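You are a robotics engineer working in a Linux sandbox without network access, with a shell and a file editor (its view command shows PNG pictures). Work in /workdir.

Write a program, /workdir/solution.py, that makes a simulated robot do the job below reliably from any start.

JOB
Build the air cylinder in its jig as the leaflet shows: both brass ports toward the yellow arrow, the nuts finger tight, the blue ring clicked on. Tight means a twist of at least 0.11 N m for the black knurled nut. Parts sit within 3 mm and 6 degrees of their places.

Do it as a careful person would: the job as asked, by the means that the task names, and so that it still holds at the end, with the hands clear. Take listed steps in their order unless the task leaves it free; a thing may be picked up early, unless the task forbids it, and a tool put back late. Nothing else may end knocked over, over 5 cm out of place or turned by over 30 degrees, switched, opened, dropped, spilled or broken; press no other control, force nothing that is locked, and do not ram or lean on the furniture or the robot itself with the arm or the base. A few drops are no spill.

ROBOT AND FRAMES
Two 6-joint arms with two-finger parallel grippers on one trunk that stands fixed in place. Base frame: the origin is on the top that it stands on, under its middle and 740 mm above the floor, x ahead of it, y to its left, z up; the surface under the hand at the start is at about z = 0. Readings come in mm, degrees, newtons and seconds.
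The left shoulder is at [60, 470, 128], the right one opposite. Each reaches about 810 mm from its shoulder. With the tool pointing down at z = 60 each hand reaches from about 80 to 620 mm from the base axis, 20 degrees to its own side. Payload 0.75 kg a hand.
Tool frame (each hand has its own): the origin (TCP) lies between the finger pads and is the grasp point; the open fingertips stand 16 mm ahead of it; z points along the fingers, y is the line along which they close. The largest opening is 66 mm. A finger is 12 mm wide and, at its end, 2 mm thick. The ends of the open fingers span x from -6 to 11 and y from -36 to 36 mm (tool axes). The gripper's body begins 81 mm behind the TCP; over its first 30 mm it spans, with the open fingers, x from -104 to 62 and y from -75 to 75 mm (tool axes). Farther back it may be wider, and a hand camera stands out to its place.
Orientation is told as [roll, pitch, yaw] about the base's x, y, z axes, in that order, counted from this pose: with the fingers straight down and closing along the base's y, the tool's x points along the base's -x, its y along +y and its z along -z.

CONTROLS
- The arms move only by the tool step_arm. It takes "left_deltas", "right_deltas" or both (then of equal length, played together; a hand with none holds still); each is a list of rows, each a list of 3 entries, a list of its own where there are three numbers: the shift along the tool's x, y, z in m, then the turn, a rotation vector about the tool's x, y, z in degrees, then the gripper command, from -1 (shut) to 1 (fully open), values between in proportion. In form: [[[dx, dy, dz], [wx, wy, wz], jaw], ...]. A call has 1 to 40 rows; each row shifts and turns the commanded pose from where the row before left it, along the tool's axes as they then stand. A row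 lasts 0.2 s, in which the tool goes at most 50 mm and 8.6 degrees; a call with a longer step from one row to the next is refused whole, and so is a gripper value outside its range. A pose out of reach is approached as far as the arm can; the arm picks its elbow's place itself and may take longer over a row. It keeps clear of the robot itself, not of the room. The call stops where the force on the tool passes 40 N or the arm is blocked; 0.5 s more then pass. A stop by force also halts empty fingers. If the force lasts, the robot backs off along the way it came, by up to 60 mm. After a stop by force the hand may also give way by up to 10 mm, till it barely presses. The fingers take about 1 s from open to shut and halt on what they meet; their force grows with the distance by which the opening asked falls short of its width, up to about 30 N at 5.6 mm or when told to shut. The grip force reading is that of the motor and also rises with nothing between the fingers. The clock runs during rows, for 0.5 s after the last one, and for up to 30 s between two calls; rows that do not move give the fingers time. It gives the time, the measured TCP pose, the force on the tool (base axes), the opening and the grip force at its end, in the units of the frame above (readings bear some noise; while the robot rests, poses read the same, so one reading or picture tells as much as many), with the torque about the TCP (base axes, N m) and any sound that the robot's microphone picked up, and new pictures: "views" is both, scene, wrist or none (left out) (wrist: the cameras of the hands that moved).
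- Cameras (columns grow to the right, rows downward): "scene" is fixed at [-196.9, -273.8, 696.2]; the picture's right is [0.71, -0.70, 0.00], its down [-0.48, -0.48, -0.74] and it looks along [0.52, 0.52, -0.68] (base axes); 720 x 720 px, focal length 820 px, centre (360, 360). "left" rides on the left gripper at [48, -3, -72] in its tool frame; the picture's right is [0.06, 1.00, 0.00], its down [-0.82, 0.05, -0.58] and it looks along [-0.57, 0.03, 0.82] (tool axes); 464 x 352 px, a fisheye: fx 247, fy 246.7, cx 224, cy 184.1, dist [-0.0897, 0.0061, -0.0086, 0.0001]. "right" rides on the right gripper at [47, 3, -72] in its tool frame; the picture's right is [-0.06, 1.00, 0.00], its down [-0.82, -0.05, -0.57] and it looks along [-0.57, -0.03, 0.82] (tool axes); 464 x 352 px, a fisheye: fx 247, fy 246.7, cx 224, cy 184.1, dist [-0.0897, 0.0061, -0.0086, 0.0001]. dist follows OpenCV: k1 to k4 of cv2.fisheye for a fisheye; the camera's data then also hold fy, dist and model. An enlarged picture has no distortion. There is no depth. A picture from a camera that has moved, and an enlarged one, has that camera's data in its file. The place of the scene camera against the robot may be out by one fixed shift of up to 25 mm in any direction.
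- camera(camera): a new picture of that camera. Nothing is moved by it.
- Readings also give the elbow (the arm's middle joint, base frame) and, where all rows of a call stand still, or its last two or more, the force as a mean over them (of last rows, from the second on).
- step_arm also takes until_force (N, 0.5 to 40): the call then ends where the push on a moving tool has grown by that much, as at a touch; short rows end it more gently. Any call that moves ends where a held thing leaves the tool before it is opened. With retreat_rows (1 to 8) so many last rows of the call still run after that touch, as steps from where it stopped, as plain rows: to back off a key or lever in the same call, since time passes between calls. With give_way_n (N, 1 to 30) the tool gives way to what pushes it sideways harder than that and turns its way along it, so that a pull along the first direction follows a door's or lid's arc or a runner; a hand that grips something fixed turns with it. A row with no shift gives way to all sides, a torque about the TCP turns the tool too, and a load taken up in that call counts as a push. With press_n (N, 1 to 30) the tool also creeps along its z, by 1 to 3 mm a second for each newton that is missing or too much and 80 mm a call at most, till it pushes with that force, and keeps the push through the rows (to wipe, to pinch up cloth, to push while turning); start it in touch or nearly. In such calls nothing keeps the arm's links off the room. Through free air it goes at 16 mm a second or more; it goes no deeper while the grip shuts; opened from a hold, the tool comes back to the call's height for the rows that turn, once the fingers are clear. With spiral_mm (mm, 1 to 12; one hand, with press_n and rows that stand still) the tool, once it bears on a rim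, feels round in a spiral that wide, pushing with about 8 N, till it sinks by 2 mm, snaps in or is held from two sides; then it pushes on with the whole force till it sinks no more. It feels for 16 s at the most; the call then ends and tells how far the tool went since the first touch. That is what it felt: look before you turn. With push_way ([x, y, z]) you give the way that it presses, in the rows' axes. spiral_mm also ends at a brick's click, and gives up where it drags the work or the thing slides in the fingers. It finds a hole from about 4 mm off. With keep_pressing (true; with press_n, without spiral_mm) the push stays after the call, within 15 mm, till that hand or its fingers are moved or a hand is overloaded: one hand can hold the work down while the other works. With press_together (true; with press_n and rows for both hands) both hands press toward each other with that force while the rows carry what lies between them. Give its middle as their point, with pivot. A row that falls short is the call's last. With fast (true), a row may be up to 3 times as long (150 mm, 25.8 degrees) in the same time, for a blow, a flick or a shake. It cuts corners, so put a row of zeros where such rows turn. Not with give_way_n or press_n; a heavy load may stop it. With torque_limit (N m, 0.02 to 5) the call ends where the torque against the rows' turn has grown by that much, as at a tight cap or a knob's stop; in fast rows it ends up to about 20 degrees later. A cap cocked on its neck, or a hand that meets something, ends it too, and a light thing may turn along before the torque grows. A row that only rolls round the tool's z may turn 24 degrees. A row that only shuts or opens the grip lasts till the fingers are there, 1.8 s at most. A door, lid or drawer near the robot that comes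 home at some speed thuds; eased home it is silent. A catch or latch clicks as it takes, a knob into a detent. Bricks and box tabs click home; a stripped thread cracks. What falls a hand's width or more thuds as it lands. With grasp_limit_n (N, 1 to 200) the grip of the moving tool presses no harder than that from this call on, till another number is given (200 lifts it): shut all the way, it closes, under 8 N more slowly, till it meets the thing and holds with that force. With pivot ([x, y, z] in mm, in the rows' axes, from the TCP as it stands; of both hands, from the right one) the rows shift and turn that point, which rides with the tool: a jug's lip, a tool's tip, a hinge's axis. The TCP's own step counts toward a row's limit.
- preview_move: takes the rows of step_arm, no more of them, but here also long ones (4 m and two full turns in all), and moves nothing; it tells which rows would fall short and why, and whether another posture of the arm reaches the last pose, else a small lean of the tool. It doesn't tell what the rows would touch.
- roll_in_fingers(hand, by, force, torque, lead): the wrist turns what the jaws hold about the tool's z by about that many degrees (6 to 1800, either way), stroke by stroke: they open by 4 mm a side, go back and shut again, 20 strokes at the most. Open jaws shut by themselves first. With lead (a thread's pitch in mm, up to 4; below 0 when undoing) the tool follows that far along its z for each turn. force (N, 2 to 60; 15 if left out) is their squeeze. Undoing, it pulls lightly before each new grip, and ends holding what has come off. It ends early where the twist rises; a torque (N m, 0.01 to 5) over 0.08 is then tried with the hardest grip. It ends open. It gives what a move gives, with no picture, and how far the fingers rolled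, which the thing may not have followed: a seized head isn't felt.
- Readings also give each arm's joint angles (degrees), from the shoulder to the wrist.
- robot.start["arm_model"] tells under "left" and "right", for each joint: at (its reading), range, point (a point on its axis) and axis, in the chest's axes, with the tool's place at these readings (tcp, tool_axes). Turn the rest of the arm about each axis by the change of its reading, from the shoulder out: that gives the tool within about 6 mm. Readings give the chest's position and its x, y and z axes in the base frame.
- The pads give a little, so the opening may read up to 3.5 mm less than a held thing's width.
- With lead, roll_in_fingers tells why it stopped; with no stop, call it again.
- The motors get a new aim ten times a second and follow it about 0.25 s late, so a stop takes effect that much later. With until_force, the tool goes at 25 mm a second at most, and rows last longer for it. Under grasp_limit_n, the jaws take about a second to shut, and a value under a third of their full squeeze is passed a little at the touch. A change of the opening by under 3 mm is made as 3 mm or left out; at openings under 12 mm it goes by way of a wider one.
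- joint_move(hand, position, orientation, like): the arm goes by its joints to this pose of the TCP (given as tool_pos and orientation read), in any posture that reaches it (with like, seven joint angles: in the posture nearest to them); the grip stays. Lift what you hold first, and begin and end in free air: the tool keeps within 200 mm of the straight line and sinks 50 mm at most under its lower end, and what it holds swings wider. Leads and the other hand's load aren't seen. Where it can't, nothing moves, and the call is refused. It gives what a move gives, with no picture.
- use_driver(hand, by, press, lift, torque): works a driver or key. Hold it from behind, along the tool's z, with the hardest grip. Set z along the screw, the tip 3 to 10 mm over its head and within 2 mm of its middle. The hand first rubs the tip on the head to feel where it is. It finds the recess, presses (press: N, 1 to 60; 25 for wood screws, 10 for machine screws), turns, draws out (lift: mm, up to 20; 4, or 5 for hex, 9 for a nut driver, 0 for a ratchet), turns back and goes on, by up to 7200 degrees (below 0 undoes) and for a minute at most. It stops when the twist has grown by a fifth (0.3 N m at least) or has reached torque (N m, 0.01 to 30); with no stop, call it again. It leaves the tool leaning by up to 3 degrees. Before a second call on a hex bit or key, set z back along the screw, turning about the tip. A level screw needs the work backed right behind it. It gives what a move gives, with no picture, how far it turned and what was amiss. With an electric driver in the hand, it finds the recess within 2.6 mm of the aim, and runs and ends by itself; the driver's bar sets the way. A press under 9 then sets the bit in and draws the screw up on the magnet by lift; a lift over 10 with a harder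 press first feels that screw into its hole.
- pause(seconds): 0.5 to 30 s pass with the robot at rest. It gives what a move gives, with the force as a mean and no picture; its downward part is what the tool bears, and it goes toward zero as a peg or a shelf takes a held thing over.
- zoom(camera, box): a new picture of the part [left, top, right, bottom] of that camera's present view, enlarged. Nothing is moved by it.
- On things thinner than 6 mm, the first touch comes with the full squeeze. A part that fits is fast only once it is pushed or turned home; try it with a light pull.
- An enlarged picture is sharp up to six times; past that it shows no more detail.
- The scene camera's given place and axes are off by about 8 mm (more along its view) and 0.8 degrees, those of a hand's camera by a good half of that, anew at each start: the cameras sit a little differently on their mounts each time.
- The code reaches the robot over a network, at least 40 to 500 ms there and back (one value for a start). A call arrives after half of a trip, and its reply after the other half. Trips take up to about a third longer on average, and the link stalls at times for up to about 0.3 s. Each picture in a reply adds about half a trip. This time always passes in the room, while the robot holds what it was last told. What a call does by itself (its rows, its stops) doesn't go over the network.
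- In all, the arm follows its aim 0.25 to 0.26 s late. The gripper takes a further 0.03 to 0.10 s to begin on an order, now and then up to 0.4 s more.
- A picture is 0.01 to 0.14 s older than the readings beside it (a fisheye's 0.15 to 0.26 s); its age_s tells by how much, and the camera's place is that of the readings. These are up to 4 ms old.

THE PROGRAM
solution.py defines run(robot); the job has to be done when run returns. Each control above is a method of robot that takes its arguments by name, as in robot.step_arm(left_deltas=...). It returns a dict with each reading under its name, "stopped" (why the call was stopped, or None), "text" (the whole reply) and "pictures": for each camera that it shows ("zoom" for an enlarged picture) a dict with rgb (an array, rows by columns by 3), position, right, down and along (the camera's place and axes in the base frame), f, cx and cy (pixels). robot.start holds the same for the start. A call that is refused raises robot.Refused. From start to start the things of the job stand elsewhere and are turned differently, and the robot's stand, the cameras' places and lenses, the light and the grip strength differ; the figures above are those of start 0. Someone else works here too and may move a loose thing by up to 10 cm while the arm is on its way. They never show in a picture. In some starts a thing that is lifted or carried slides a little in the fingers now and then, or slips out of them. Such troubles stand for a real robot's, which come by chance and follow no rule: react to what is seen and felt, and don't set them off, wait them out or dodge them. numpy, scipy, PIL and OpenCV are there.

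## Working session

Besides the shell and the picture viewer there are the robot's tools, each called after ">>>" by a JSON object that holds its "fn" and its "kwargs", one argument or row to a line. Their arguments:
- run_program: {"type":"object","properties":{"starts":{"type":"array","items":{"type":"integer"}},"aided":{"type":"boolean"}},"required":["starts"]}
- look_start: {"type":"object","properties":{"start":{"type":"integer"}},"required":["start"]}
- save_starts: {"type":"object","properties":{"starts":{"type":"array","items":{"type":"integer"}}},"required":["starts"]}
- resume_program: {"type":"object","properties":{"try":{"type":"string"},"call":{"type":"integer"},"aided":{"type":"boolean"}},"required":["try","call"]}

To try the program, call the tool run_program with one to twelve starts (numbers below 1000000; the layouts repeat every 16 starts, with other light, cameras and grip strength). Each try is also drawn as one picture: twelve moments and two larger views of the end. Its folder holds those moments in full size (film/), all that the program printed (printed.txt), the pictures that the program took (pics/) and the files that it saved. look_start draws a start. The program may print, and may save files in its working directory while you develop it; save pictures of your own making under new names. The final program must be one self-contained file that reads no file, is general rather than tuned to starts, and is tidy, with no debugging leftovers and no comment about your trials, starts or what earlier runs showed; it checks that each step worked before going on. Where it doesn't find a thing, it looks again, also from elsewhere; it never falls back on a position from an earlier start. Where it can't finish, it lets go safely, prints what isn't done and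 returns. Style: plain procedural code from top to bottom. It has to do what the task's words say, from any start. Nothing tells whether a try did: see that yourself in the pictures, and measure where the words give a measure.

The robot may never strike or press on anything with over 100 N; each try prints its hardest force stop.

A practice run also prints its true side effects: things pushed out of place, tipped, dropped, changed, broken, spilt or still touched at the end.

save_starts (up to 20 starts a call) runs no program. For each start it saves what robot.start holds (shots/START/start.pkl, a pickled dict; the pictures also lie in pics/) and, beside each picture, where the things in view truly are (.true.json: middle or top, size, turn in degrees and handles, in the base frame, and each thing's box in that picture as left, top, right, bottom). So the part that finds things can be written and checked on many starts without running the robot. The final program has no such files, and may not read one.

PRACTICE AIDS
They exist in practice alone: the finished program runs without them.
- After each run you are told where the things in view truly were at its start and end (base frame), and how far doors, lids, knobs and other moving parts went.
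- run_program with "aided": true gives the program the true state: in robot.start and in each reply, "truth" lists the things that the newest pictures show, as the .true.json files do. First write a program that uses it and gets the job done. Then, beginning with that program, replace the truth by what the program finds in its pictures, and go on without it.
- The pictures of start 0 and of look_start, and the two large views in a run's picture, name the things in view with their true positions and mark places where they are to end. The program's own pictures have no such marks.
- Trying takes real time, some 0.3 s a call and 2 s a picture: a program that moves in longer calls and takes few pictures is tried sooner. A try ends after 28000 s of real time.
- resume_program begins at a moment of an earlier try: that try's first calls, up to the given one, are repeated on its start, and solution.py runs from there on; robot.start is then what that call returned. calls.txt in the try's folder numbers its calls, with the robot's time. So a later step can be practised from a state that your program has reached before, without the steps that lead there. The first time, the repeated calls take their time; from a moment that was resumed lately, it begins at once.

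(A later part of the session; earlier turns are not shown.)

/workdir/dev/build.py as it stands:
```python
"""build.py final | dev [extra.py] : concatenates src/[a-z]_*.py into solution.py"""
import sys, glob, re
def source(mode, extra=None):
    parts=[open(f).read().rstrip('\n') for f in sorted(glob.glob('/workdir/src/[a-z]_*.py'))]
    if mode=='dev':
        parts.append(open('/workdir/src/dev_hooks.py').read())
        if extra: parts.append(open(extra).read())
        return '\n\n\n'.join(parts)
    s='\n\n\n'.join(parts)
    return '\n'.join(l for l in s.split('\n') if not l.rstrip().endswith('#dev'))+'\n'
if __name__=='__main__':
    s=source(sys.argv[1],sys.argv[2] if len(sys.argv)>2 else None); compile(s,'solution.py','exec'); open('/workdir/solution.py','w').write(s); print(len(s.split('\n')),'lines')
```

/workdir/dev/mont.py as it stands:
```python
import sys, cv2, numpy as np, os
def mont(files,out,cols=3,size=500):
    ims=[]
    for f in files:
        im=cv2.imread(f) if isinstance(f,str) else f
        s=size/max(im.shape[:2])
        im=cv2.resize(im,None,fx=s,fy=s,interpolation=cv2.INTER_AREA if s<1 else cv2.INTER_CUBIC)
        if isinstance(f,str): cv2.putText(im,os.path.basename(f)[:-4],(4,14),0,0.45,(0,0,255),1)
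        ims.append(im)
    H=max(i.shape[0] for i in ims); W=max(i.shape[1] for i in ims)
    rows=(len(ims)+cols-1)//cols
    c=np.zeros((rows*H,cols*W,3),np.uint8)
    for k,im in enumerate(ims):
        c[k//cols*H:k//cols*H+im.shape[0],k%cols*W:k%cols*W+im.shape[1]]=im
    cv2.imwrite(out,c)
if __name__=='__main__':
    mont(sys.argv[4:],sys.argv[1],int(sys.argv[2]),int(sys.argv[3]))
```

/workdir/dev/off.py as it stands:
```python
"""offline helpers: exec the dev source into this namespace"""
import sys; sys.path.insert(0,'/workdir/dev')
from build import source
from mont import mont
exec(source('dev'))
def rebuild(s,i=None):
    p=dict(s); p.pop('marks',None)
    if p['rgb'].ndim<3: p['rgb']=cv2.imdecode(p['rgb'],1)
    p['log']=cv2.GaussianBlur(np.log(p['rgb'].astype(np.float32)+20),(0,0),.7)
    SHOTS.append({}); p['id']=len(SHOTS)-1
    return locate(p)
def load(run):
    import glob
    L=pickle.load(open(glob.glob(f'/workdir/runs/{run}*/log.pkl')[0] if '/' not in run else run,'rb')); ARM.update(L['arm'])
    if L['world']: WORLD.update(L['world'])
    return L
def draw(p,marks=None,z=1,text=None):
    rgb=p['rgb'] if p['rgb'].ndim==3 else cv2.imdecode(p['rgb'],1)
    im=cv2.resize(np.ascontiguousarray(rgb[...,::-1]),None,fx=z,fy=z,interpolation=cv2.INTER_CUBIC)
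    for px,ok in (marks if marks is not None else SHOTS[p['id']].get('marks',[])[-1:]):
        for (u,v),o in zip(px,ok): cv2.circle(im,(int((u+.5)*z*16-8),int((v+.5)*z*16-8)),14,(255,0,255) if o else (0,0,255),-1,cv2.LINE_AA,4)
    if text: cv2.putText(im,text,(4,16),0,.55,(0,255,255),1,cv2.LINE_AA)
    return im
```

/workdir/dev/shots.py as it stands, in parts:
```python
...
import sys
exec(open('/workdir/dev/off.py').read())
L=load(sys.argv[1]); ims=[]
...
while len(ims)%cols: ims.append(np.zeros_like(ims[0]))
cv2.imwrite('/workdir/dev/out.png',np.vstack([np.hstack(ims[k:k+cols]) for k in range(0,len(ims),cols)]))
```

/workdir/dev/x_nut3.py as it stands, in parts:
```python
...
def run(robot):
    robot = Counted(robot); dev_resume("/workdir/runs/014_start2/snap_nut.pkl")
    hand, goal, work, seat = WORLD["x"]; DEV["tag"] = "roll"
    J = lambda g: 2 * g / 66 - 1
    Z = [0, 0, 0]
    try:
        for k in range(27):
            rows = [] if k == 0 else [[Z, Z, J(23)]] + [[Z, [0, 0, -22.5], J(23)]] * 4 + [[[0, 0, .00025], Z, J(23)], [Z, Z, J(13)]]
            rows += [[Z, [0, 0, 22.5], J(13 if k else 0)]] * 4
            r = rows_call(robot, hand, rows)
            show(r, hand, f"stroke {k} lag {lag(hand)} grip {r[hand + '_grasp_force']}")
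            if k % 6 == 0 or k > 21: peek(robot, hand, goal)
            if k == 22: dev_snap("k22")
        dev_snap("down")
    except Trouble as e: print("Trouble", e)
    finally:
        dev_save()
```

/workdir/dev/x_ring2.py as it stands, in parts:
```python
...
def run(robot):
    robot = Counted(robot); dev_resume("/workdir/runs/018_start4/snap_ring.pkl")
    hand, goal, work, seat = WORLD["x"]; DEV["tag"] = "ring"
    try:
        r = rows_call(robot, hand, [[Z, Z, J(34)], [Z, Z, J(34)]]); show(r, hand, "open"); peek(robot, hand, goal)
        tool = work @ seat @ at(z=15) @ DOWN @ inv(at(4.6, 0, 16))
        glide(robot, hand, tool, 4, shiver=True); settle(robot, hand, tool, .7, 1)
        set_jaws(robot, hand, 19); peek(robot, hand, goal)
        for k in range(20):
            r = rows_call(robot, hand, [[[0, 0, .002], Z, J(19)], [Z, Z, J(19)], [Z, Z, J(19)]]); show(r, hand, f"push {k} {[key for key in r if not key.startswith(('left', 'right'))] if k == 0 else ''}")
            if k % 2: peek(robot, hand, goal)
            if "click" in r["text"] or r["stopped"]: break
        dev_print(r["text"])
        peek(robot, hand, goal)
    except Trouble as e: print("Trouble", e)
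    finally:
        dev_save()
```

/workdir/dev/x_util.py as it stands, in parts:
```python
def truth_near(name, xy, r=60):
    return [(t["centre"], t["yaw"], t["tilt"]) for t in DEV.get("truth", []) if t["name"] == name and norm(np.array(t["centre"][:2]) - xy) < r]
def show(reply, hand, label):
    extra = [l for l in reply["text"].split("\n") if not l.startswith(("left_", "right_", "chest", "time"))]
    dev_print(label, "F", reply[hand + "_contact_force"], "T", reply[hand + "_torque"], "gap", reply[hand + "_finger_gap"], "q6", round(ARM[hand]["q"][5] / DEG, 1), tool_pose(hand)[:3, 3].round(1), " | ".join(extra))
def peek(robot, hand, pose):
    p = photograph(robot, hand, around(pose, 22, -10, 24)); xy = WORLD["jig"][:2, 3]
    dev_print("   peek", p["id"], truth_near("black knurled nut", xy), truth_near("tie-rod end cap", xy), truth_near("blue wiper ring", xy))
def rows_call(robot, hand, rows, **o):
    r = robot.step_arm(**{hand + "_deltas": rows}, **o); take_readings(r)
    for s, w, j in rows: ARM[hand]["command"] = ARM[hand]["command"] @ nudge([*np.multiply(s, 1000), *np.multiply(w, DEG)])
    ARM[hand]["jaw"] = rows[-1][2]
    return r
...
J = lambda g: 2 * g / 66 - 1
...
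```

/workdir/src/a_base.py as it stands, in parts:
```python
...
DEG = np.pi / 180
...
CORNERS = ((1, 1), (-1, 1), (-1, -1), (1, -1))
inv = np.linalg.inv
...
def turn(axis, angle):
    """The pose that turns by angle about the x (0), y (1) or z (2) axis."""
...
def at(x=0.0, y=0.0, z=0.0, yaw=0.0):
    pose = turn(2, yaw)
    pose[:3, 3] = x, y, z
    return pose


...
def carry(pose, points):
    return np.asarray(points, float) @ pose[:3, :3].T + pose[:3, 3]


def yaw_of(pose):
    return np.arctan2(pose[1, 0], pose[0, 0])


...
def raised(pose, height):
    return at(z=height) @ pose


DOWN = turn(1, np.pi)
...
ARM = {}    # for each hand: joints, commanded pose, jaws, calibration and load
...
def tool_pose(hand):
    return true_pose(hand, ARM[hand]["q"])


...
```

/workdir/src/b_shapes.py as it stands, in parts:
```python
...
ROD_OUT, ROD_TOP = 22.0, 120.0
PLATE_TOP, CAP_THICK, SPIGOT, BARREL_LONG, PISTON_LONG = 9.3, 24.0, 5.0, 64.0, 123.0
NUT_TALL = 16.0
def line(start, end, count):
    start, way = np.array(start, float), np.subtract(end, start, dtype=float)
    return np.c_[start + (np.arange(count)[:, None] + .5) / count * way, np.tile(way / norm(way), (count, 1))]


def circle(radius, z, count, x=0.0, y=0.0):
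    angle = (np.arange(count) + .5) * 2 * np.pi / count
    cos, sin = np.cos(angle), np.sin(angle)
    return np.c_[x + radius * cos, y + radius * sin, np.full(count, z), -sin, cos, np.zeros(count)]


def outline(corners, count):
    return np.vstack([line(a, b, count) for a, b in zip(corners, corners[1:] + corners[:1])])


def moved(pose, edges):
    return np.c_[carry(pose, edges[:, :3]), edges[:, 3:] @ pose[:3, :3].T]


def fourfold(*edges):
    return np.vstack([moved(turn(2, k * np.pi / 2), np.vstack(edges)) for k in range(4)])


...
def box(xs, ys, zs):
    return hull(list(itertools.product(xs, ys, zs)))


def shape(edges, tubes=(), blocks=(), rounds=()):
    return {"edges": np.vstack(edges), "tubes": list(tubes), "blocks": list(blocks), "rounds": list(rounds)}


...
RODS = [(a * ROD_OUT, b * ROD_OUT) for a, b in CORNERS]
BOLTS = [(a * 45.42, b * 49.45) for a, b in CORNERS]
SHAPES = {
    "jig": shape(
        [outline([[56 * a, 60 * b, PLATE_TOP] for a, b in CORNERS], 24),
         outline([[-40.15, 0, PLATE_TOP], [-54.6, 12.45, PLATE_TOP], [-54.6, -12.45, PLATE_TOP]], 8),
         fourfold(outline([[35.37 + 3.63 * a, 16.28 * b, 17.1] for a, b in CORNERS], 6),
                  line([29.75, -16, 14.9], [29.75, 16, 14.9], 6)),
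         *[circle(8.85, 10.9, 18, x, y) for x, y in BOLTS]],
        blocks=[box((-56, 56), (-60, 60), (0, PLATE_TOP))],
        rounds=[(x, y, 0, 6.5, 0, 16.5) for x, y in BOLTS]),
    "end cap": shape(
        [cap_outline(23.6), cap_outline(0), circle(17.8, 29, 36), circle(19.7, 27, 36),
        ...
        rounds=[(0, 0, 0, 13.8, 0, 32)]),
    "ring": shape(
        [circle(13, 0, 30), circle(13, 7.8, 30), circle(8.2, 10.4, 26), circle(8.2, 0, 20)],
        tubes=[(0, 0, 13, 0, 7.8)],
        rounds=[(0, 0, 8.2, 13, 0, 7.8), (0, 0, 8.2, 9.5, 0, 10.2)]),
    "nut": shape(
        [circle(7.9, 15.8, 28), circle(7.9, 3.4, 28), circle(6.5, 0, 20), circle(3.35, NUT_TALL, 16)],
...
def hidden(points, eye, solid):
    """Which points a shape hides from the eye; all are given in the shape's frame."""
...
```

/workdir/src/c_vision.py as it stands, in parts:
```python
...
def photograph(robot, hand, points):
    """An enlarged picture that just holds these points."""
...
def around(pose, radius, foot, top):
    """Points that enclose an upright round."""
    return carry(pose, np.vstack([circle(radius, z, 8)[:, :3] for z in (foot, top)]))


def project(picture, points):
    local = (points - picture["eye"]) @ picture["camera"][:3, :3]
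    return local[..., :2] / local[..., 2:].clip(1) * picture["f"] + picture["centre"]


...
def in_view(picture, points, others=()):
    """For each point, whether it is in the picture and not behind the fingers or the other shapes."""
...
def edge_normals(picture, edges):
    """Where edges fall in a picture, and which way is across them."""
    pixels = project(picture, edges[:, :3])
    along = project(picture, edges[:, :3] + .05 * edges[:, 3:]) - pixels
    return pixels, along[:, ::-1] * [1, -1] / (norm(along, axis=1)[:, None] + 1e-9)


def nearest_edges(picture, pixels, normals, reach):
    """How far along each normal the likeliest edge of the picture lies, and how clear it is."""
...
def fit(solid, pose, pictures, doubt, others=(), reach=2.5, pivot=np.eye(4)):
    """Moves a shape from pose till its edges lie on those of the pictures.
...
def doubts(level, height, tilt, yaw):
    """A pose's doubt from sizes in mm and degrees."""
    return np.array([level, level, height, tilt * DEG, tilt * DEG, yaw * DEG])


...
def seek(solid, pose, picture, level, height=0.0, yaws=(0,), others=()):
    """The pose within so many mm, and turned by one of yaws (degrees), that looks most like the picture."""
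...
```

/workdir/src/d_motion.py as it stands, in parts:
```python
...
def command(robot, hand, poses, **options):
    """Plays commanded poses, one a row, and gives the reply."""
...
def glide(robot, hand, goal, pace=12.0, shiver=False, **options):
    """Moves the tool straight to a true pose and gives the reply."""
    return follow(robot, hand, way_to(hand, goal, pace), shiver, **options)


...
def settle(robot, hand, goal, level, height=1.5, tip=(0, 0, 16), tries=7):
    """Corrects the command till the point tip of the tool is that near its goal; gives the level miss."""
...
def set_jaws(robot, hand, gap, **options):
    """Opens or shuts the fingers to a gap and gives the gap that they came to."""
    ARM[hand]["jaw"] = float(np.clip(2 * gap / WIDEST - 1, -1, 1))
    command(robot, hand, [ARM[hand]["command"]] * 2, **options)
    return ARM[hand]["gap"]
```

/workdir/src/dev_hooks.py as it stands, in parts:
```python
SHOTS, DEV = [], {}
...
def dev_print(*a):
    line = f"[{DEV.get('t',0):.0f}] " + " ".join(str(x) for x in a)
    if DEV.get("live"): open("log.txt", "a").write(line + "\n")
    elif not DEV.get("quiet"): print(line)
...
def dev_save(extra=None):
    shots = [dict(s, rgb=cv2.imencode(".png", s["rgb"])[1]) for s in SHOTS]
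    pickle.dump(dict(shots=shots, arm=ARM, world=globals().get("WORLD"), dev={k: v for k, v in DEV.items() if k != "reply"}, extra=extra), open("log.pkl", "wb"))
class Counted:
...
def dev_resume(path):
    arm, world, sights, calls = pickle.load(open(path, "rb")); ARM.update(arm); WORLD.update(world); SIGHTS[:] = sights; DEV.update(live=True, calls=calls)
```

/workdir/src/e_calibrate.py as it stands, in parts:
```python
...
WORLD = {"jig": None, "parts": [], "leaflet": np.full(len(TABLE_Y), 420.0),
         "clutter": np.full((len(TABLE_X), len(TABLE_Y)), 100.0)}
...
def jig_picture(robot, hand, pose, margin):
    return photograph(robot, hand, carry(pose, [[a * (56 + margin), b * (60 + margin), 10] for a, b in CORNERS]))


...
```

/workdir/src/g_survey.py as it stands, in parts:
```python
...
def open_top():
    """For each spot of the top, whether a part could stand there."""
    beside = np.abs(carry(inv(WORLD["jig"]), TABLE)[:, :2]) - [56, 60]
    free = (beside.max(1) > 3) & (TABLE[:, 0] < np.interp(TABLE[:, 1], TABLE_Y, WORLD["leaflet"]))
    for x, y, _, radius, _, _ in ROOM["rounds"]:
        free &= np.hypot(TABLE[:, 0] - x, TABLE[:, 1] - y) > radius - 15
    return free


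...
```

```bash
cd /workdir
cat > dev/prof.py <<'EOF'
exec(open('/workdir/dev/off.py').read())
from scipy.optimize import least_squares
def profile(pics, poses, circles, fixed, solid):
    circles=np.array(circles,float); poses=list(poses)
    for span in (6,4,3,2,2,2):
        obs=[]
        for j,(p,pose) in enumerate(zip(pics,poses)):
            for i,(r,z) in enumerate(circles):
                e=circle(r,z,72); ang=np.arctan2(e[:,1],e[:,0])
                keep=~hidden(e[:,:3],carry(inv(pose),p['eye']),solid)&in_view(p,carry(pose,e[:,:3]))
                if keep.sum()<3: continue
                px,n=edge_normals(p,moved(pose,e[keep])); m,c=nearest_edges(p,px,n,span)
                obs.append((j,i,ang[keep],px+n*m[:,None],n,c))
        def res(v):
            cs=v[:circles.size].reshape(-1,2); out=[(cs-circles)[fixed[:,0],fixed[:,1]]*1e3,(cs-circles).ravel()*.3]
            for j,i,a,t,n,c in obs:
                P=at(*v[circles.size+3*j:][:3])@poses[j]
                q=project(pics[j],carry(P,np.c_[cs[i,0]*np.cos(a),cs[i,0]*np.sin(a),np.full(len(a),cs[i,1])]))
                out.append(((q-t)*n).sum(1)*c)
            return np.concatenate(out)
        v=least_squares(res,np.r_[circles.ravel(),np.zeros(3*len(pics))],loss='cauchy',f_scale=.8).x
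        circles=v[:circles.size].reshape(-1,2); poses=[at(*v[circles.size+3*j:][:3])@poses[j] for j in range(len(pics))]
    print(circles.round(2).tolist(),[p[:3,3].round(1).tolist() for p in poses])
    ims=[]
    for p,pose in zip(pics,poses):
        e=np.vstack([circle(r,z,40) for r,z in circles]); e=e[~hidden(e[:,:3],carry(inv(pose),p['eye']),solid)]
        px=project(p,carry(pose,e[:,:3])); ims.append(draw(p,[(px,np.ones(len(px),bool))],z=1.5))
    return ims
if __name__=='__main__':
    L=load('018_start4'); pics=[rebuild(L['shots'][i]) for i in (0,1)]
    S=SHAPES['ring']; g=at(155,-86,3); poses=[]
    for p in pics:
        pose=seek(S,g,p,5,6); pose,sh,_=fit(S,pose,[p],doubts(4,4,.1,0),reach=1); poses.append(pose); print(sh,pose[:3,3])
    solid=shape([circle(1,0,4)],rounds=[(0,0,8.3,12.9,0,6.3),(0,0,8.3,9,0,9.8)])
    ims=profile(pics,poses,[(13,0),(13,7),(12.5,7.8),(11.5,7.8),(9,10.2),(8.2,10.2),(8.2,0)],np.array([(0,0),(0,1)]),solid)
    L=load('014_start2'); pics=[rebuild(L['shots'][i]) for i in (0,1)]
    S=SHAPES['nut']; g=at(446,83,2); poses=[]
    for p in pics:
        pose=seek(S,g,p,5,6); pose,sh,_=fit(S,pose,[p],doubts(4,4,.1,0),reach=1); poses.append(pose); print(sh,pose[:3,3])
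    ims+=profile(pics,poses,[(7.9,15.8),(7.9,3.4),(3.9,16),(3.3,15.4)],np.array([(0,0),(0,1)]),shape([circle(1,0,4)],rounds=[(0,0,3.4,7.9,3.4,15.5)]))
    cv2.imwrite('/workdir/dev/out.png',np.vstack([np.hstack(ims[:2]),np.hstack(ims[2:])]))
EOF
OMP_NUM_THREADS=1 python3 dev/prof.py
```

```text
0.9887640449438202 [153.7049373  -82.94489782   4.52167487]
0.9887640449438202 [153.74622164 -82.97026774   4.67095514]
[[13.0, -0.0], [13.01, 8.28], [12.2, 9.08], [10.97, 9.1], [9.01, 11.06], [8.21, 11.07], [8.31, 0.26]] [[153.7, -83.0, 3.9], [153.7, -83.0, 4.0]]
0.918918918918919 [446.34960975  82.53408731   3.34445185]
0.9473684210526315 [446.96544837  82.01427207   3.01106719]
[[7.9, 15.8], [8.05, 3.32], [3.84, 16.32], [3.41, 15.85]] [[447.2, 81.8, 1.0], [447.7, 81.5, 1.7]]
```

View /workdir/dev/out.png

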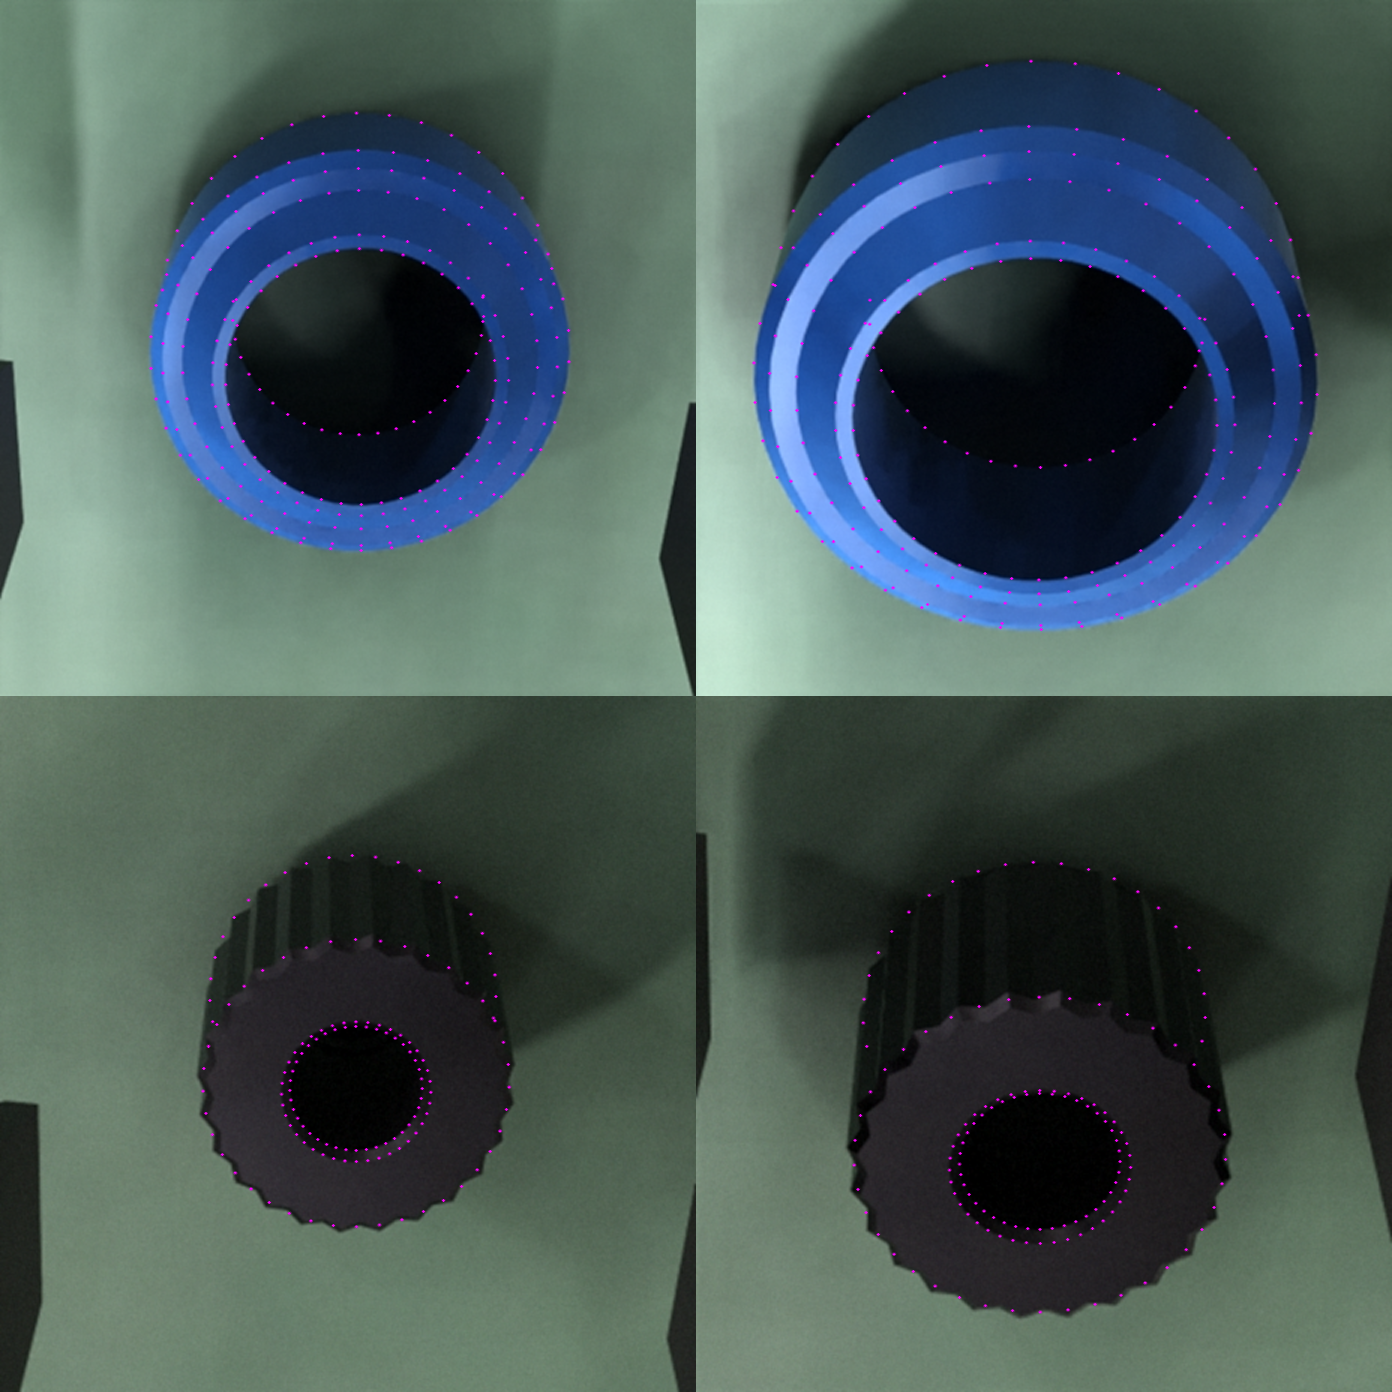

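```bash
cd /workdir && cat > dev/t_scale.py <<'EOF'
exec(open('/workdir/dev/off.py').read())
DEV['quiet']=True
for run in ('013_start2','013_start4','013_start14'):
    L=load(run)
    for i,s in enumerate(L['shots']):
        if s.get('tag') in('check end cap',):
            p=rebuild(s); jig=WORLD['jig']; cap=raised(jig,12)
            cap,sh,_=fit(SHAPES['end cap'],seek(SHAPES['end cap'],cap,p,4,4),[p],doubts(4,4,1,2),reach=1.5)
            j,sh2,_=fit(SHAPES['jig'],seek(SHAPES['jig'],jig,p,4,4,others=[(SHAPES['end cap'],cap)]),[p],doubts(4,4,1,2),[(SHAPES['end cap'],cap)],reach=1.5)
            d=inv(j)@cap
            print(run,i,round(sh,2),round(sh2,2),d[:3,3].round(2),'jig z',j[2,3].round(2),'eye',carry(inv(j),p['eye']).round())
EOF
OMP_NUM_THREADS=1 python3 dev/t_scale.py
```

```text
013_start2 47 0.93 0.97 [-0.1   0.17 11.73] jig z 0.76 eye [-69.  -6. 232.]
013_start4 46 0.89 0.93 [-0.05  0.87 11.95] jig z 0.72 eye [ -4.  68. 231.]
013_start14 45 0.93 0.94 [-0.53 -0.51 12.17] jig z 0.89 eye [-70.  -2. 228.]
```

```bash
cd /workdir && python3 - <<'EOF'
import re
p='src/b_shapes.py'; s=open(p).read()
s=s.replace("= 9.3, 24.0, 5.0, 64.0, 123.0","= 10.0, 24.0, 5.0, 64.0, 123.0")
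s=s.replace("BOLTS = [(a * 45.42, b * 49.45) for a, b in CORNERS]","PLATE = np.array([55.4, 59.4])\nBOLTS = [(a * 44.95, b * 48.95) for a, b in CORNERS]")
old=s[s.index('    "jig": shape('):s.index('    "end cap": shape(')]
new='''    "jig": shape(
        [outline([[*(PLATE * corner), PLATE_TOP] for corner in CORNERS], 24),
         outline([[-39.7, 0, PLATE_TOP], [-54, 12.3, PLATE_TOP], [-54, -12.3, PLATE_TOP]], 8),
         fourfold(outline([[35 + 3.58 * a, 16.1 * b, 17.8] for a, b in CORNERS], 6),
                  line([29.45, -16, 15.6], [29.45, 16, 15.6], 6)),
         *[circle(8.75, 11.6, 18, x, y) for x, y in BOLTS]],
        blocks=[box((-PLATE[0], PLATE[0]), (-PLATE[1], PLATE[1]), (0, PLATE_TOP))],
        rounds=[(x, y, 0, 6.5, 0, 17) for x, y in BOLTS]),
'''
s=s.replace(old,new)
old=s[s.index('    "ring": shape('):s.index('    "nut": shape(')]
new='''    "ring": shape(
        [circle(13, 0, 30), circle(13, 8.2, 30), circle(11, 9, 16), circle(8.2, 11, 26), circle(8.25, .1, 20)],
        tubes=[(0, 0, 13, 0, 8.2)],
        rounds=[(0, 0, 8.2, 13, 0, 8.2), (0, 0, 8.2, 9.2, 0, 10.9)]),
'''
s=s.replace(old,new)
open(p,'w').write(s)
p='src/g_survey.py'; s=open(p).read()
s=s.replace("- [56, 60]","- PLATE"); open(p,'w').write(s)
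p='src/e_calibrate.py'; s=open(p).read()
s=s.replace("[[a * (56 + margin), b * (60 + margin), 10] for a, b in CORNERS]","[[*((PLATE + margin) * corner), PLATE_TOP] for corner in CORNERS]"); open(p,'w').write(s)
EOF
OMP_NUM_THREADS=1 python3 dev/t_scale.py
```

```text
013_start2 47 0.93 0.97 [ 0.62  0.23 10.17] jig z 2.31 eye [-68.  -6. 230.]
013_start4 46 0.89 0.92 [-0.01  0.16 10.36] jig z 2.31 eye [ -4.  67. 230.]
013_start14 45 0.93 0.94 [ 0.2  -0.49 10.65] jig z 2.41 eye [-69.  -2. 227.]
```

```bash
cd /workdir && tail -1 runs/019_start4/calls.txt; tail -1 runs/017_start2/calls.txt; cat > dev/x_two.py <<'EOF'
exec(open("/workdir/dev/x_util.py").read())
def adopt(robot):
    L = pickle.load(open(RUN + "/log.pkl", "rb")); ARM.update(L["arm"]); WORLD.update(L["world"]); DEV["live"] = True
def run(robot):
    global RUN
    robot = Counted(robot); RUN = "/workdir/runs/019_start4" if robot.start["time"] < 600 else "/workdir/runs/017_start2"; adopt(robot)
    hand, goal, work, seat = WORLD["x"]
    try:
        if "019" in RUN:
            tool = work @ seat @ at(z=17) @ DOWN @ inv(at(4.6, 0, 16))
            glide(robot, hand, tool, 4, shiver=True); set_jaws(robot, hand, 36)
            tool = work @ seat @ at(z=3) @ DOWN @ inv(at(2.5, 0, 16))
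            glide(robot, hand, tool, 4, shiver=True); settle(robot, hand, tool, .8, 1); set_jaws(robot, hand, 0)
            for k in range(3):
                glide(robot, hand, raised(tool, 2 * k + 2), 2); peek(robot, hand, goal); dev_print(ARM[hand]["force"], tool_pose(hand)[2, 3], truth_near("front cap", WORLD["jig"][:2, 3]))
        else:
            for rep in range(7):
                rows_call(robot, hand, [[Z, Z, J(24)]] + [[[.0038 * (1 - np.cos(8 * DEG)), .0038 * np.sin(8 * DEG), 0], [0, 0, -8], J(24)]] * 6 + [[Z, Z, -1]])
                T = []
                for k in range(6):
                    r = rows_call(robot, hand, [[[.0038 * (1 - np.cos(8 * DEG)), -.0038 * np.sin(8 * DEG), 0], [0, 0, 8], -1]]); T.append(r[hand + "_torque"][2])
                show(r, hand, f"hard {T}"); peek(robot, hand, goal)
    except Trouble as e: print("Trouble", e)
    finally:
        dev_save()
EOF
python3 dev/build.py dev dev/x_two.py
```

```text
254 552.6 s zoom
332 681.5 s step_arm
1453 lines
```

>>> {"fn": "resume_program", "kwargs": {
  "try": "019_start4",
  "call": 254,
  "aided": true
}}

```text
start 4: the program ran to its end; ended at 570 s after 12 calls; force stops 0; side effects: rod wiper is still touched; picture: runs/020_start4/film.png
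truly, at the start (base frame, mm): tie-rod end cap middle [239.0, 139.0, 60.0], turned -2.0 degrees; cylinder barrel middle [101.0, 36.0, 32.0], turned 33.0 degrees; piston middle [92.0, 228.0, 62.0], turned -56.0 degrees; front cap middle [314.0, -144.0, 16.0], turned 33.0 degrees; black knurled nut middle [338.0, 288.0, 8.0], turned -171.0 degrees; black knurled nut middle [374.0, 287.0, 8.0], turned -6.0 degrees; black knurled nut middle [356.0, 231.0, 8.0], turned -52.0 degrees; black knurled nut middle [321.0, 328.0, 8.0], turned 63.0 degrees; blue wiper ring middle [148.0, -84.0, 5.0], turned -143.0 degrees; leaflet middle [537.0, -525.0, 133.0], turned -90.0 degrees; bushed flex ring middle [318.0, -395.0, 7.0], turned -65.0 degrees; studded hub middle [207.0, -383.0, 25.0], turned -76.0 degrees; brass knurled nut middle [268.0, -285.0, 14.0], turned 90.0 degrees; brass knurled nut middle [228.0, -285.0, 14.0], turned 90.0 degrees; nut block middle [228.0, -285.0, 5.0], turned -90.0 degrees; brass knurled nut middle [188.0, -285.0, 14.0], turned 90.0 degrees
truly, at the end (base frame, mm): tie-rod end cap middle [202.0, 35.0, 70.0], turned -90.0 degrees; cylinder barrel middle [204.0, 35.0, 66.0], turned -41.0 degrees; piston middle [204.0, 35.0, 101.0], turned -56.0 degrees; front cap middle [202.0, 35.0, 115.0], turned -90.0 degrees; black knurled nut middle [338.0, 288.0, 8.0], turned -171.0 degrees; black knurled nut middle [374.0, 287.0, 8.0], turned -6.0 degrees; black knurled nut middle [356.0, 231.0, 8.0], turned -52.0 degrees; black knurled nut middle [321.0, 328.0, 8.0], turned 63.0 degrees; blue wiper ring middle [204.0, 35.0, 136.0], turned -142.0 degrees; studded hub middle [207.0, -383.0, 25.0], turned -76.0 degrees; bushed flex ring middle [318.0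, -395.0, 7.0], turned -65.0 degrees; brass knurled nut middle [268.0, -285.0, 14.0], turned 90.0 degrees; brass knurled nut middle [228.0, -285.0, 14.0], turned 90.0 degrees; brass knurled nut middle [188.0, -285.0, 14.0], turned 90.0 degrees; nut block middle [228.0, -285.0, 5.0], turned -90.0 degrees; nut block middle [203.0, 280.0, 5.0], turned -90.0 degrees
```

>>> {"fn": "resume_program", "kwargs": {
  "try": "017_start2",
  "call": 332,
  "aided": true
}}

```text
start 2: the program ran to its end; ended at 738 s after 56 calls; force stops 0; side effects: tie nut is still touched; picture: runs/021_start2/film.png
truly, at the start (base frame, mm): tie-rod end cap middle [394.0, 220.0, 60.0], turned -134.0 degrees; cylinder barrel middle [173.0, 113.0, 32.0], turned -168.0 degrees; piston middle [392.0, 404.0, 62.0], turned -84.0 degrees; front cap middle [354.0, 53.0, 16.0], turned 61.0 degrees; black knurled nut middle [315.0, 479.0, 8.0], turned 116.0 degrees; black knurled nut middle [240.0, -26.0, 8.0], turned -25.0 degrees; black knurled nut middle [452.0, 390.0, 8.0], turned -122.0 degrees; black knurled nut middle [436.0, 85.0, 8.0], turned 119.0 degrees; blue wiper ring middle [360.0, -72.0, 5.0], turned 165.0 degrees; leaflet middle [587.0, -475.0, 133.0], turned -90.0 degrees; bushed flex ring middle [368.0, -345.0, 7.0], turned -65.0 degrees; studded hub middle [257.0, -333.0, 25.0], turned -76.0 degrees; drilled hub middle [239.0, -612.0, 14.0], turned -110.0 degrees; brass knurled nut middle [318.0, -235.0, 14.0], turned 90.0 degrees; brass knurled nut middle [278.0, -235.0, 14.0], turned 90.0 degrees; nut block middle [253.0, 330.0, 5.0], turned -90.0 degrees
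truly, at the end (base frame, mm): tie-rod end cap middle [252.0, 85.0, 70.0], turned -92.0 degrees; cylinder barrel middle [253.0, 85.0, 66.0], turned 160.0 degrees; piston middle [253.0, 85.0, 101.0], turned -123.0 degrees; front cap middle [252.0, 85.0, 110.0], turned -92.0 degrees; black knurled nut middle [315.0, 479.0, 8.0], turned 116.0 degrees; black knurled nut middle [240.0, -26.0, 8.0], turned -25.0 degrees; black knurled nut middle [276.0, 106.0, 130.0], turned -6.0 degrees; blue wiper ring middle [360.0, -72.0, 5.0], turned 165.0 degrees; studded hub middle [257.0, -333.0, 25.0], turned -76.0 degrees; nut block middle [253.0, 330.0, 5.0], turned -90.0 degrees; bushed flex ring middle [368.0, -345.0, 7.0], turned -65.0 degrees; brass knurled nut middle [238.0, -235.0, 14.0], turned 90.0 degrees; brass knurled nut middle [278.0, -235.0, 14.0], turned 90.0 degrees; brass knurled nut middle [318.0, -235.0, 14.0], turned 90.0 degrees; nut block middle [278.0, -235.0, 5.0], turned -90.0 degrees; drilled hub middle [239.0, -612.0, 14.0], turned -110.0 degrees
```

```bash
cd /workdir && cut -c1-190 runs/020_start4/log.txt runs/021_start2/log.txt | sed 's/left joints.*//'; cat runs/02[01]*/printed.txt
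```

```text
[564]    settle left 2 [ 0.23 -0.54 -0.49] 0.21
[567]    peek 0 [] [([202.0, 35.0, 70.0], -90.0, 0)] [([204.0, 35.0, 132.0], -142.0, 0)]
[567] [ 0.9  0.4 -3.5] 146.93643784057895 [([202.0, 35.0, 111.0], -90.0, 0)]
[568]    peek 1 [] [([202.0, 35.0, 70.0], -90.0, 0)] [([204.0, 35.0, 134.0], -142.0, 0)]
[568] [-0.2 -0.3 -5.2] 149.01136124617074 [([202.0, 35.0, 113.0], -90.0, 0)]
[569]    peek 2 [] [([202.0, 35.0, 70.0], -90.0, 0)] [([204.0, 35.0, 136.0], -142.0, 0)]
[569] [ 0.2  0.  -4.4] 150.77631978357007 [([202.0, 35.0, 114.0], -90.0, 0)]
[689] hard [0.22, 0.11, 0.16, 0.18, 0.17, 0.24] F [0.7, -1.7, 0.7] T [-0.09, 0.0, 0.24] gap 14.8 q6 102.1 [284.3 102.6 144.2] 
[689]    peek 0 [([276.0, 106.0, 130.0], 8.0, 0)] [([252.0, 85.0, 70.0], -92.0, 0)] []
[697] hard [0.21, 0.15, 0.11, 0.16, 0.16, 0.15] F [1.3, -2.0, 1.3] T [0.0, 0.03, 0.15] gap 14.4 q6 102.2 [283.9 102.7 145.3] 
[697]    peek 1 [([276.0, 106.0, 130.0], 3.0, 0)] [([252.0, 85.0, 70.0], -92.0, 0)] []
[705] hard [0.22, 0.22, 0.11, 0.17, 0.18, 0.16] F [0.2, -0.4, 4.2] T [0.01, -0.05, 0.16] gap 14.4 q6 102.4 [282.4 102.  146.8] 
[705]    peek 2 [([276.0, 106.0, 130.0], 0.0, 0)] [([252.0, 85.0, 70.0], -92.0, 0)] []
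[713] hard [0.21, 0.25, 0.17, 0.19, 0.15, 0.19] F [0.7, -0.6, 4.1] T [0.12, 0.07, 0.19] gap 14.4 q6 102.3 [281.6 101.7 145.7] 
[713]    peek 3 [([276.0, 106.0, 130.0], -1.0, 0)] [([252.0, 85.0, 70.0], -92.0, 0)] []
[721] hard [0.19, 0.24, 0.17, 0.11, 0.2, 0.17] F [0.8, -1.9, 2.5] T [0.09, 0.02, 0.17] gap 14.4 q6 102.5 [282.6 101.9 145.8] 
[721]    peek 4 [([276.0, 106.0, 130.0], -3.0, 0)] [([252.0, 85.0, 70.0], -92.0, 0)] []
[729] hard [0.14, 0.25, 0.22, 0.11, 0.2, 0.21] F [-1.3, -0.1, -0.3] T [-0.09, -0.01, 0.21] gap 14.4 q6 102.2 [281.9 101.9 146.5] 
[729]    peek 5 [([276.0, 106.0, 130.0], -5.0, 0)] [([252.0, 85.0, 70.0], -92.0, 0)] []
[737] hard [0.17, 0.21, 0.21, 0.17, 0.14, 0.22] F [0.8, -0.2, 3.9] T [0.11, 0.01, 0.22] gap 14.4 q6 102.4 [280.5 101.1 146. ] 
[737]    peek 6 [([276.0, 106.0, 130.0], -6.0, 0)] [([252.0, 85.0, 70.0], -92.0, 0)] []
```

```bash
cd /workdir
cat > dev/x_nut5.py <<'EOF'
exec(open("/workdir/dev/x_util.py").read())
def run(robot):
    robot = Counted(robot); dev_resume("/workdir/runs/016_start2/snap_k22.pkl")
    hand, goal, work, seat = WORLD["x"]; DEV["tag"] = "tight"
    try:
        rows_call(robot, hand, [[Z, Z, J(23)]] + [[Z, [0, 0, -22.5], J(23)]] * 3)
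        for rep in range(7):
            nut = work @ seat
            p = photograph(robot, hand, around(nut, 16, -4, 20))
            nut, share, _ = fit(SHAPES["nut"], nut, [p], doubts(3, 1, .3, 0), reach=3)
            dev_print("nut in tool", (inv(tool_pose(hand)) @ nut)[:3, 3].round(2), share, nut[:3, 3].round(1))
            yaw = yaw_of(goal) - 21 * DEG
            tool = at(*nut[:3, 3], yaw) @ at(z=11) @ DOWN @ inv(at(3.8, 0, 9))
            glide(robot, hand, tool, 4, shiver=True); settle(robot, hand, tool, 1, 1.5)
            set_jaws(robot, hand, 0)
            before = ARM[hand]["command"]
            r = command(robot, hand, [before @ at(3.8) @ turn(2, k * 4 * DEG) @ at(-3.8) for k in range(1, 13)], torque_limit=.15)
            show(r, hand, f"hard {r['stopped']}"); peek(robot, hand, goal)
            set_jaws(robot, hand, 24)
    except Trouble as e: print("Trouble", e)
    finally:
        dev_save()
EOF
python3 dev/build.py dev dev/x_nut5.py
```

```text
1450 lines
```

>>> {"fn": "resume_program", "kwargs": {
  "try": "016_start2",
  "call": 260,
  "aided": true
}}

```text
start 2: the program ran to its end; ended at 699 s after 50 calls; force stops 0; side effects: none; picture: runs/022_start2/film.png
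truly, at the start (base frame, mm): tie-rod end cap middle [394.0, 220.0, 60.0], turned -134.0 degrees; cylinder barrel middle [173.0, 113.0, 32.0], turned -168.0 degrees; piston middle [392.0, 404.0, 62.0], turned -84.0 degrees; front cap middle [354.0, 53.0, 16.0], turned 61.0 degrees; black knurled nut middle [315.0, 479.0, 8.0], turned 116.0 degrees; black knurled nut middle [240.0, -26.0, 8.0], turned -25.0 degrees; black knurled nut middle [452.0, 390.0, 8.0], turned -122.0 degrees; black knurled nut middle [436.0, 85.0, 8.0], turned 119.0 degrees; blue wiper ring middle [360.0, -72.0, 5.0], turned 165.0 degrees; leaflet middle [587.0, -475.0, 133.0], turned -90.0 degrees; bushed flex ring middle [368.0, -345.0, 7.0], turned -65.0 degrees; studded hub middle [257.0, -333.0, 25.0], turned -76.0 degrees; drilled hub middle [239.0, -612.0, 14.0], turned -110.0 degrees; brass knurled nut middle [318.0, -235.0, 14.0], turned 90.0 degrees; brass knurled nut middle [278.0, -235.0, 14.0], turned 90.0 degrees; nut block middle [253.0, 330.0, 5.0], turned -90.0 degrees
truly, at the end (base frame, mm): tie-rod end cap middle [252.0, 85.0, 70.0], turned -92.0 degrees; cylinder barrel middle [253.0, 85.0, 66.0], turned 160.0 degrees; piston middle [253.0, 85.0, 101.0], turned -123.0 degrees; front cap middle [251.0, 85.0, 110.0], turned -92.0 degrees; black knurled nut middle [315.0, 479.0, 8.0], turned 116.0 degrees; black knurled nut middle [240.0, -26.0, 8.0], turned -25.0 degrees; black knurled nut middle [276.0, 106.0, 130.0], turned 8.0 degrees; blue wiper ring middle [360.0, -72.0, 5.0], turned 165.0 degrees; studded hub middle [257.0, -333.0, 25.0], turned -76.0 degrees; nut block middle [253.0, 330.0, 5.0], turned -90.0 degrees; bushed flex ring middle [368.0, -345.0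, 7.0], turned -65.0 degrees; brass knurled nut middle [238.0, -235.0, 14.0], turned 90.0 degrees; brass knurled nut middle [278.0, -235.0, 14.0], turned 90.0 degrees; brass knurled nut middle [318.0, -235.0, 14.0], turned 90.0 degrees; nut block middle [278.0, -235.0, 5.0], turned -90.0 degrees; drilled hub middle [239.0, -612.0, 14.0], turned -110.0 degrees
```

```bash
cd /workdir && cut -c1-330 runs/022_start2/log.txt | sed 's/left joints.*//'; cat runs/022*/printed.txt
```

```text
[609] nut in tool [ 2.82 -0.58 21.1 ] 0.9473684210526315 [286.1 104.2 124.1]
[611]    settle left 0 [-0.48  0.41  0.13] 0.15
[616]    call left {'torque_limit': 0.15} F [1.4, -1.4, 3.0] gap 14.8 [282.7 102.1 143.7] 
[616] hard None F [1.4, -1.4, 3.0] T [0.2, 0.08, 0.08] gap 14.8 q6 99.0 [282.7 102.1 143.7] 
[616]    peek 1 [([276.0, 106.0, 130.0], 116.0, 0)] [([252.0, 85.0, 70.0], -90.0, 0)] []
[618] nut in tool [ 4.34 -0.4  19.64] 0.9594594594594594 [286.7 103.6 124.1]
[626]    settle left 2 [-0.61 -0.85  1.31] 0.32
[631]    call left {'torque_limit': 0.15} F [-0.8, -1.3, 0.7] gap 14.8 [282.  101.6 145.2] 
[631] hard None F [-0.8, -1.3, 0.7] T [0.07, 0.08, 0.09] gap 14.8 q6 98.8 [282.  101.6 145.2] 
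[631]    peek 3 [([276.0, 106.0, 130.0], 69.0, 0)] [([252.0, 85.0, 70.0], -90.0, 0)] []
[632] nut in tool [ 5.12 -0.37 21.23] 0.9054054054054054 [286.5 103.7 124.1]
[638]    settle left 1 [ 0.15  1.03 -0.44] 0.19
[645]    call left {'torque_limit': 0.15} F [2.2, -3.1, 1.3] gap 14.4 [283.5 102.3 143.8] 
[645] hard None F [2.2, -3.1, 1.3] T [0.06, -0.07, 0.12] gap 14.4 q6 99.1 [283.5 102.3 143.8] 
[645]    peek 5 [([276.0, 106.0, 130.0], 35.0, 0)] [([252.0, 85.0, 70.0], -91.0, 0)] []
[646] nut in tool [ 3.57 -0.63 19.14] 0.8783783783783784 [286.9 103.8 124.5]
[652]    settle left 1 [0.09 0.37 0.45] 0.14
[658]    call left {'torque_limit': 0.15} F [0.6, -1.2, 0.8] gap 14.8 [282.5 101.  145. ] 
[658] hard stopped in row 10 (left hand): the torque grew by the amount asked; the commanded pose is now the measured one F [0.6, -1.2, 0.8] T [0.13, -0.07, -0.07] gap 14.8 q6 88.7 [282.5 101.  145. ] 
[658]    peek 7 [([276.0, 106.0, 130.0], 24.0, 0)] [([252.0, 85.0, 70.0], -92.0, 0)] []
[660] nut in tool [ 5.38 -0.15 20.82] 0.9066666666666666 [286.8 103.6 124.1]
[668]    settle left 2 [ 0.29 -1.11  0.48] 0.41
[674]    call left {'torque_limit': 0.15} F [0.3, 1.0, 2.9] gap 14.4 [280.4  99.3 144.8] 
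[674] hard stopped in row 11 (left hand): the torque grew by the amount asked; the commanded pose is now the measured one F [0.3, 1.0, 2.9] T [0.01, -0.11, -0.03] gap 14.4 q6 92.7 [280.4  99.3 144.8] 
[674]    peek 9 [([277.0, 106.0, 130.0], 19.0, 1)] [([252.0, 85.0, 70.0], -92.0, 1)] []
[675] nut in tool [ 8.21 -1.13 20.64] 0.8918918918918919 [286.8 103.6 124.1]
[681]    settle left 1 [-0.69 -0.12 -0.45] 0.25
[687]    call left {'torque_limit': 0.15} F [1.5, -2.9, 2.6] gap 14.8 [282.4 101.7 143.4] 
[687] hard None F [1.5, -2.9, 2.6] T [0.08, 0.08, 0.26] gap 14.8 q6 98.8 [282.4 101.7 143.4] 
[687]    peek 11 [([276.0, 106.0, 130.0], 13.0, 0)] [([252.0, 85.0, 70.0], -92.0, 0)] []
[688] nut in tool [ 3.34 -0.14 19.6 ] 0.972972972972973 [286.7 103.5 123.9]
[692]    settle left 0 [-0.68 -0.09 -1.07] 0.12
[698]    call left {'torque_limit': 0.15} F [0.9, -2.4, 1.7] gap 14.8 [282.5 101.4 142.7] 
[698] hard None F [0.9, -2.4, 1.7] T [0.01, 0.05, 0.24] gap 14.8 q6 98.6 [282.5 101.4 142.7] 
[698]    peek 13 [([276.0, 106.0, 130.0], 8.0, 0)] [([252.0, 85.0, 70.0], -92.0, 0)] []
```

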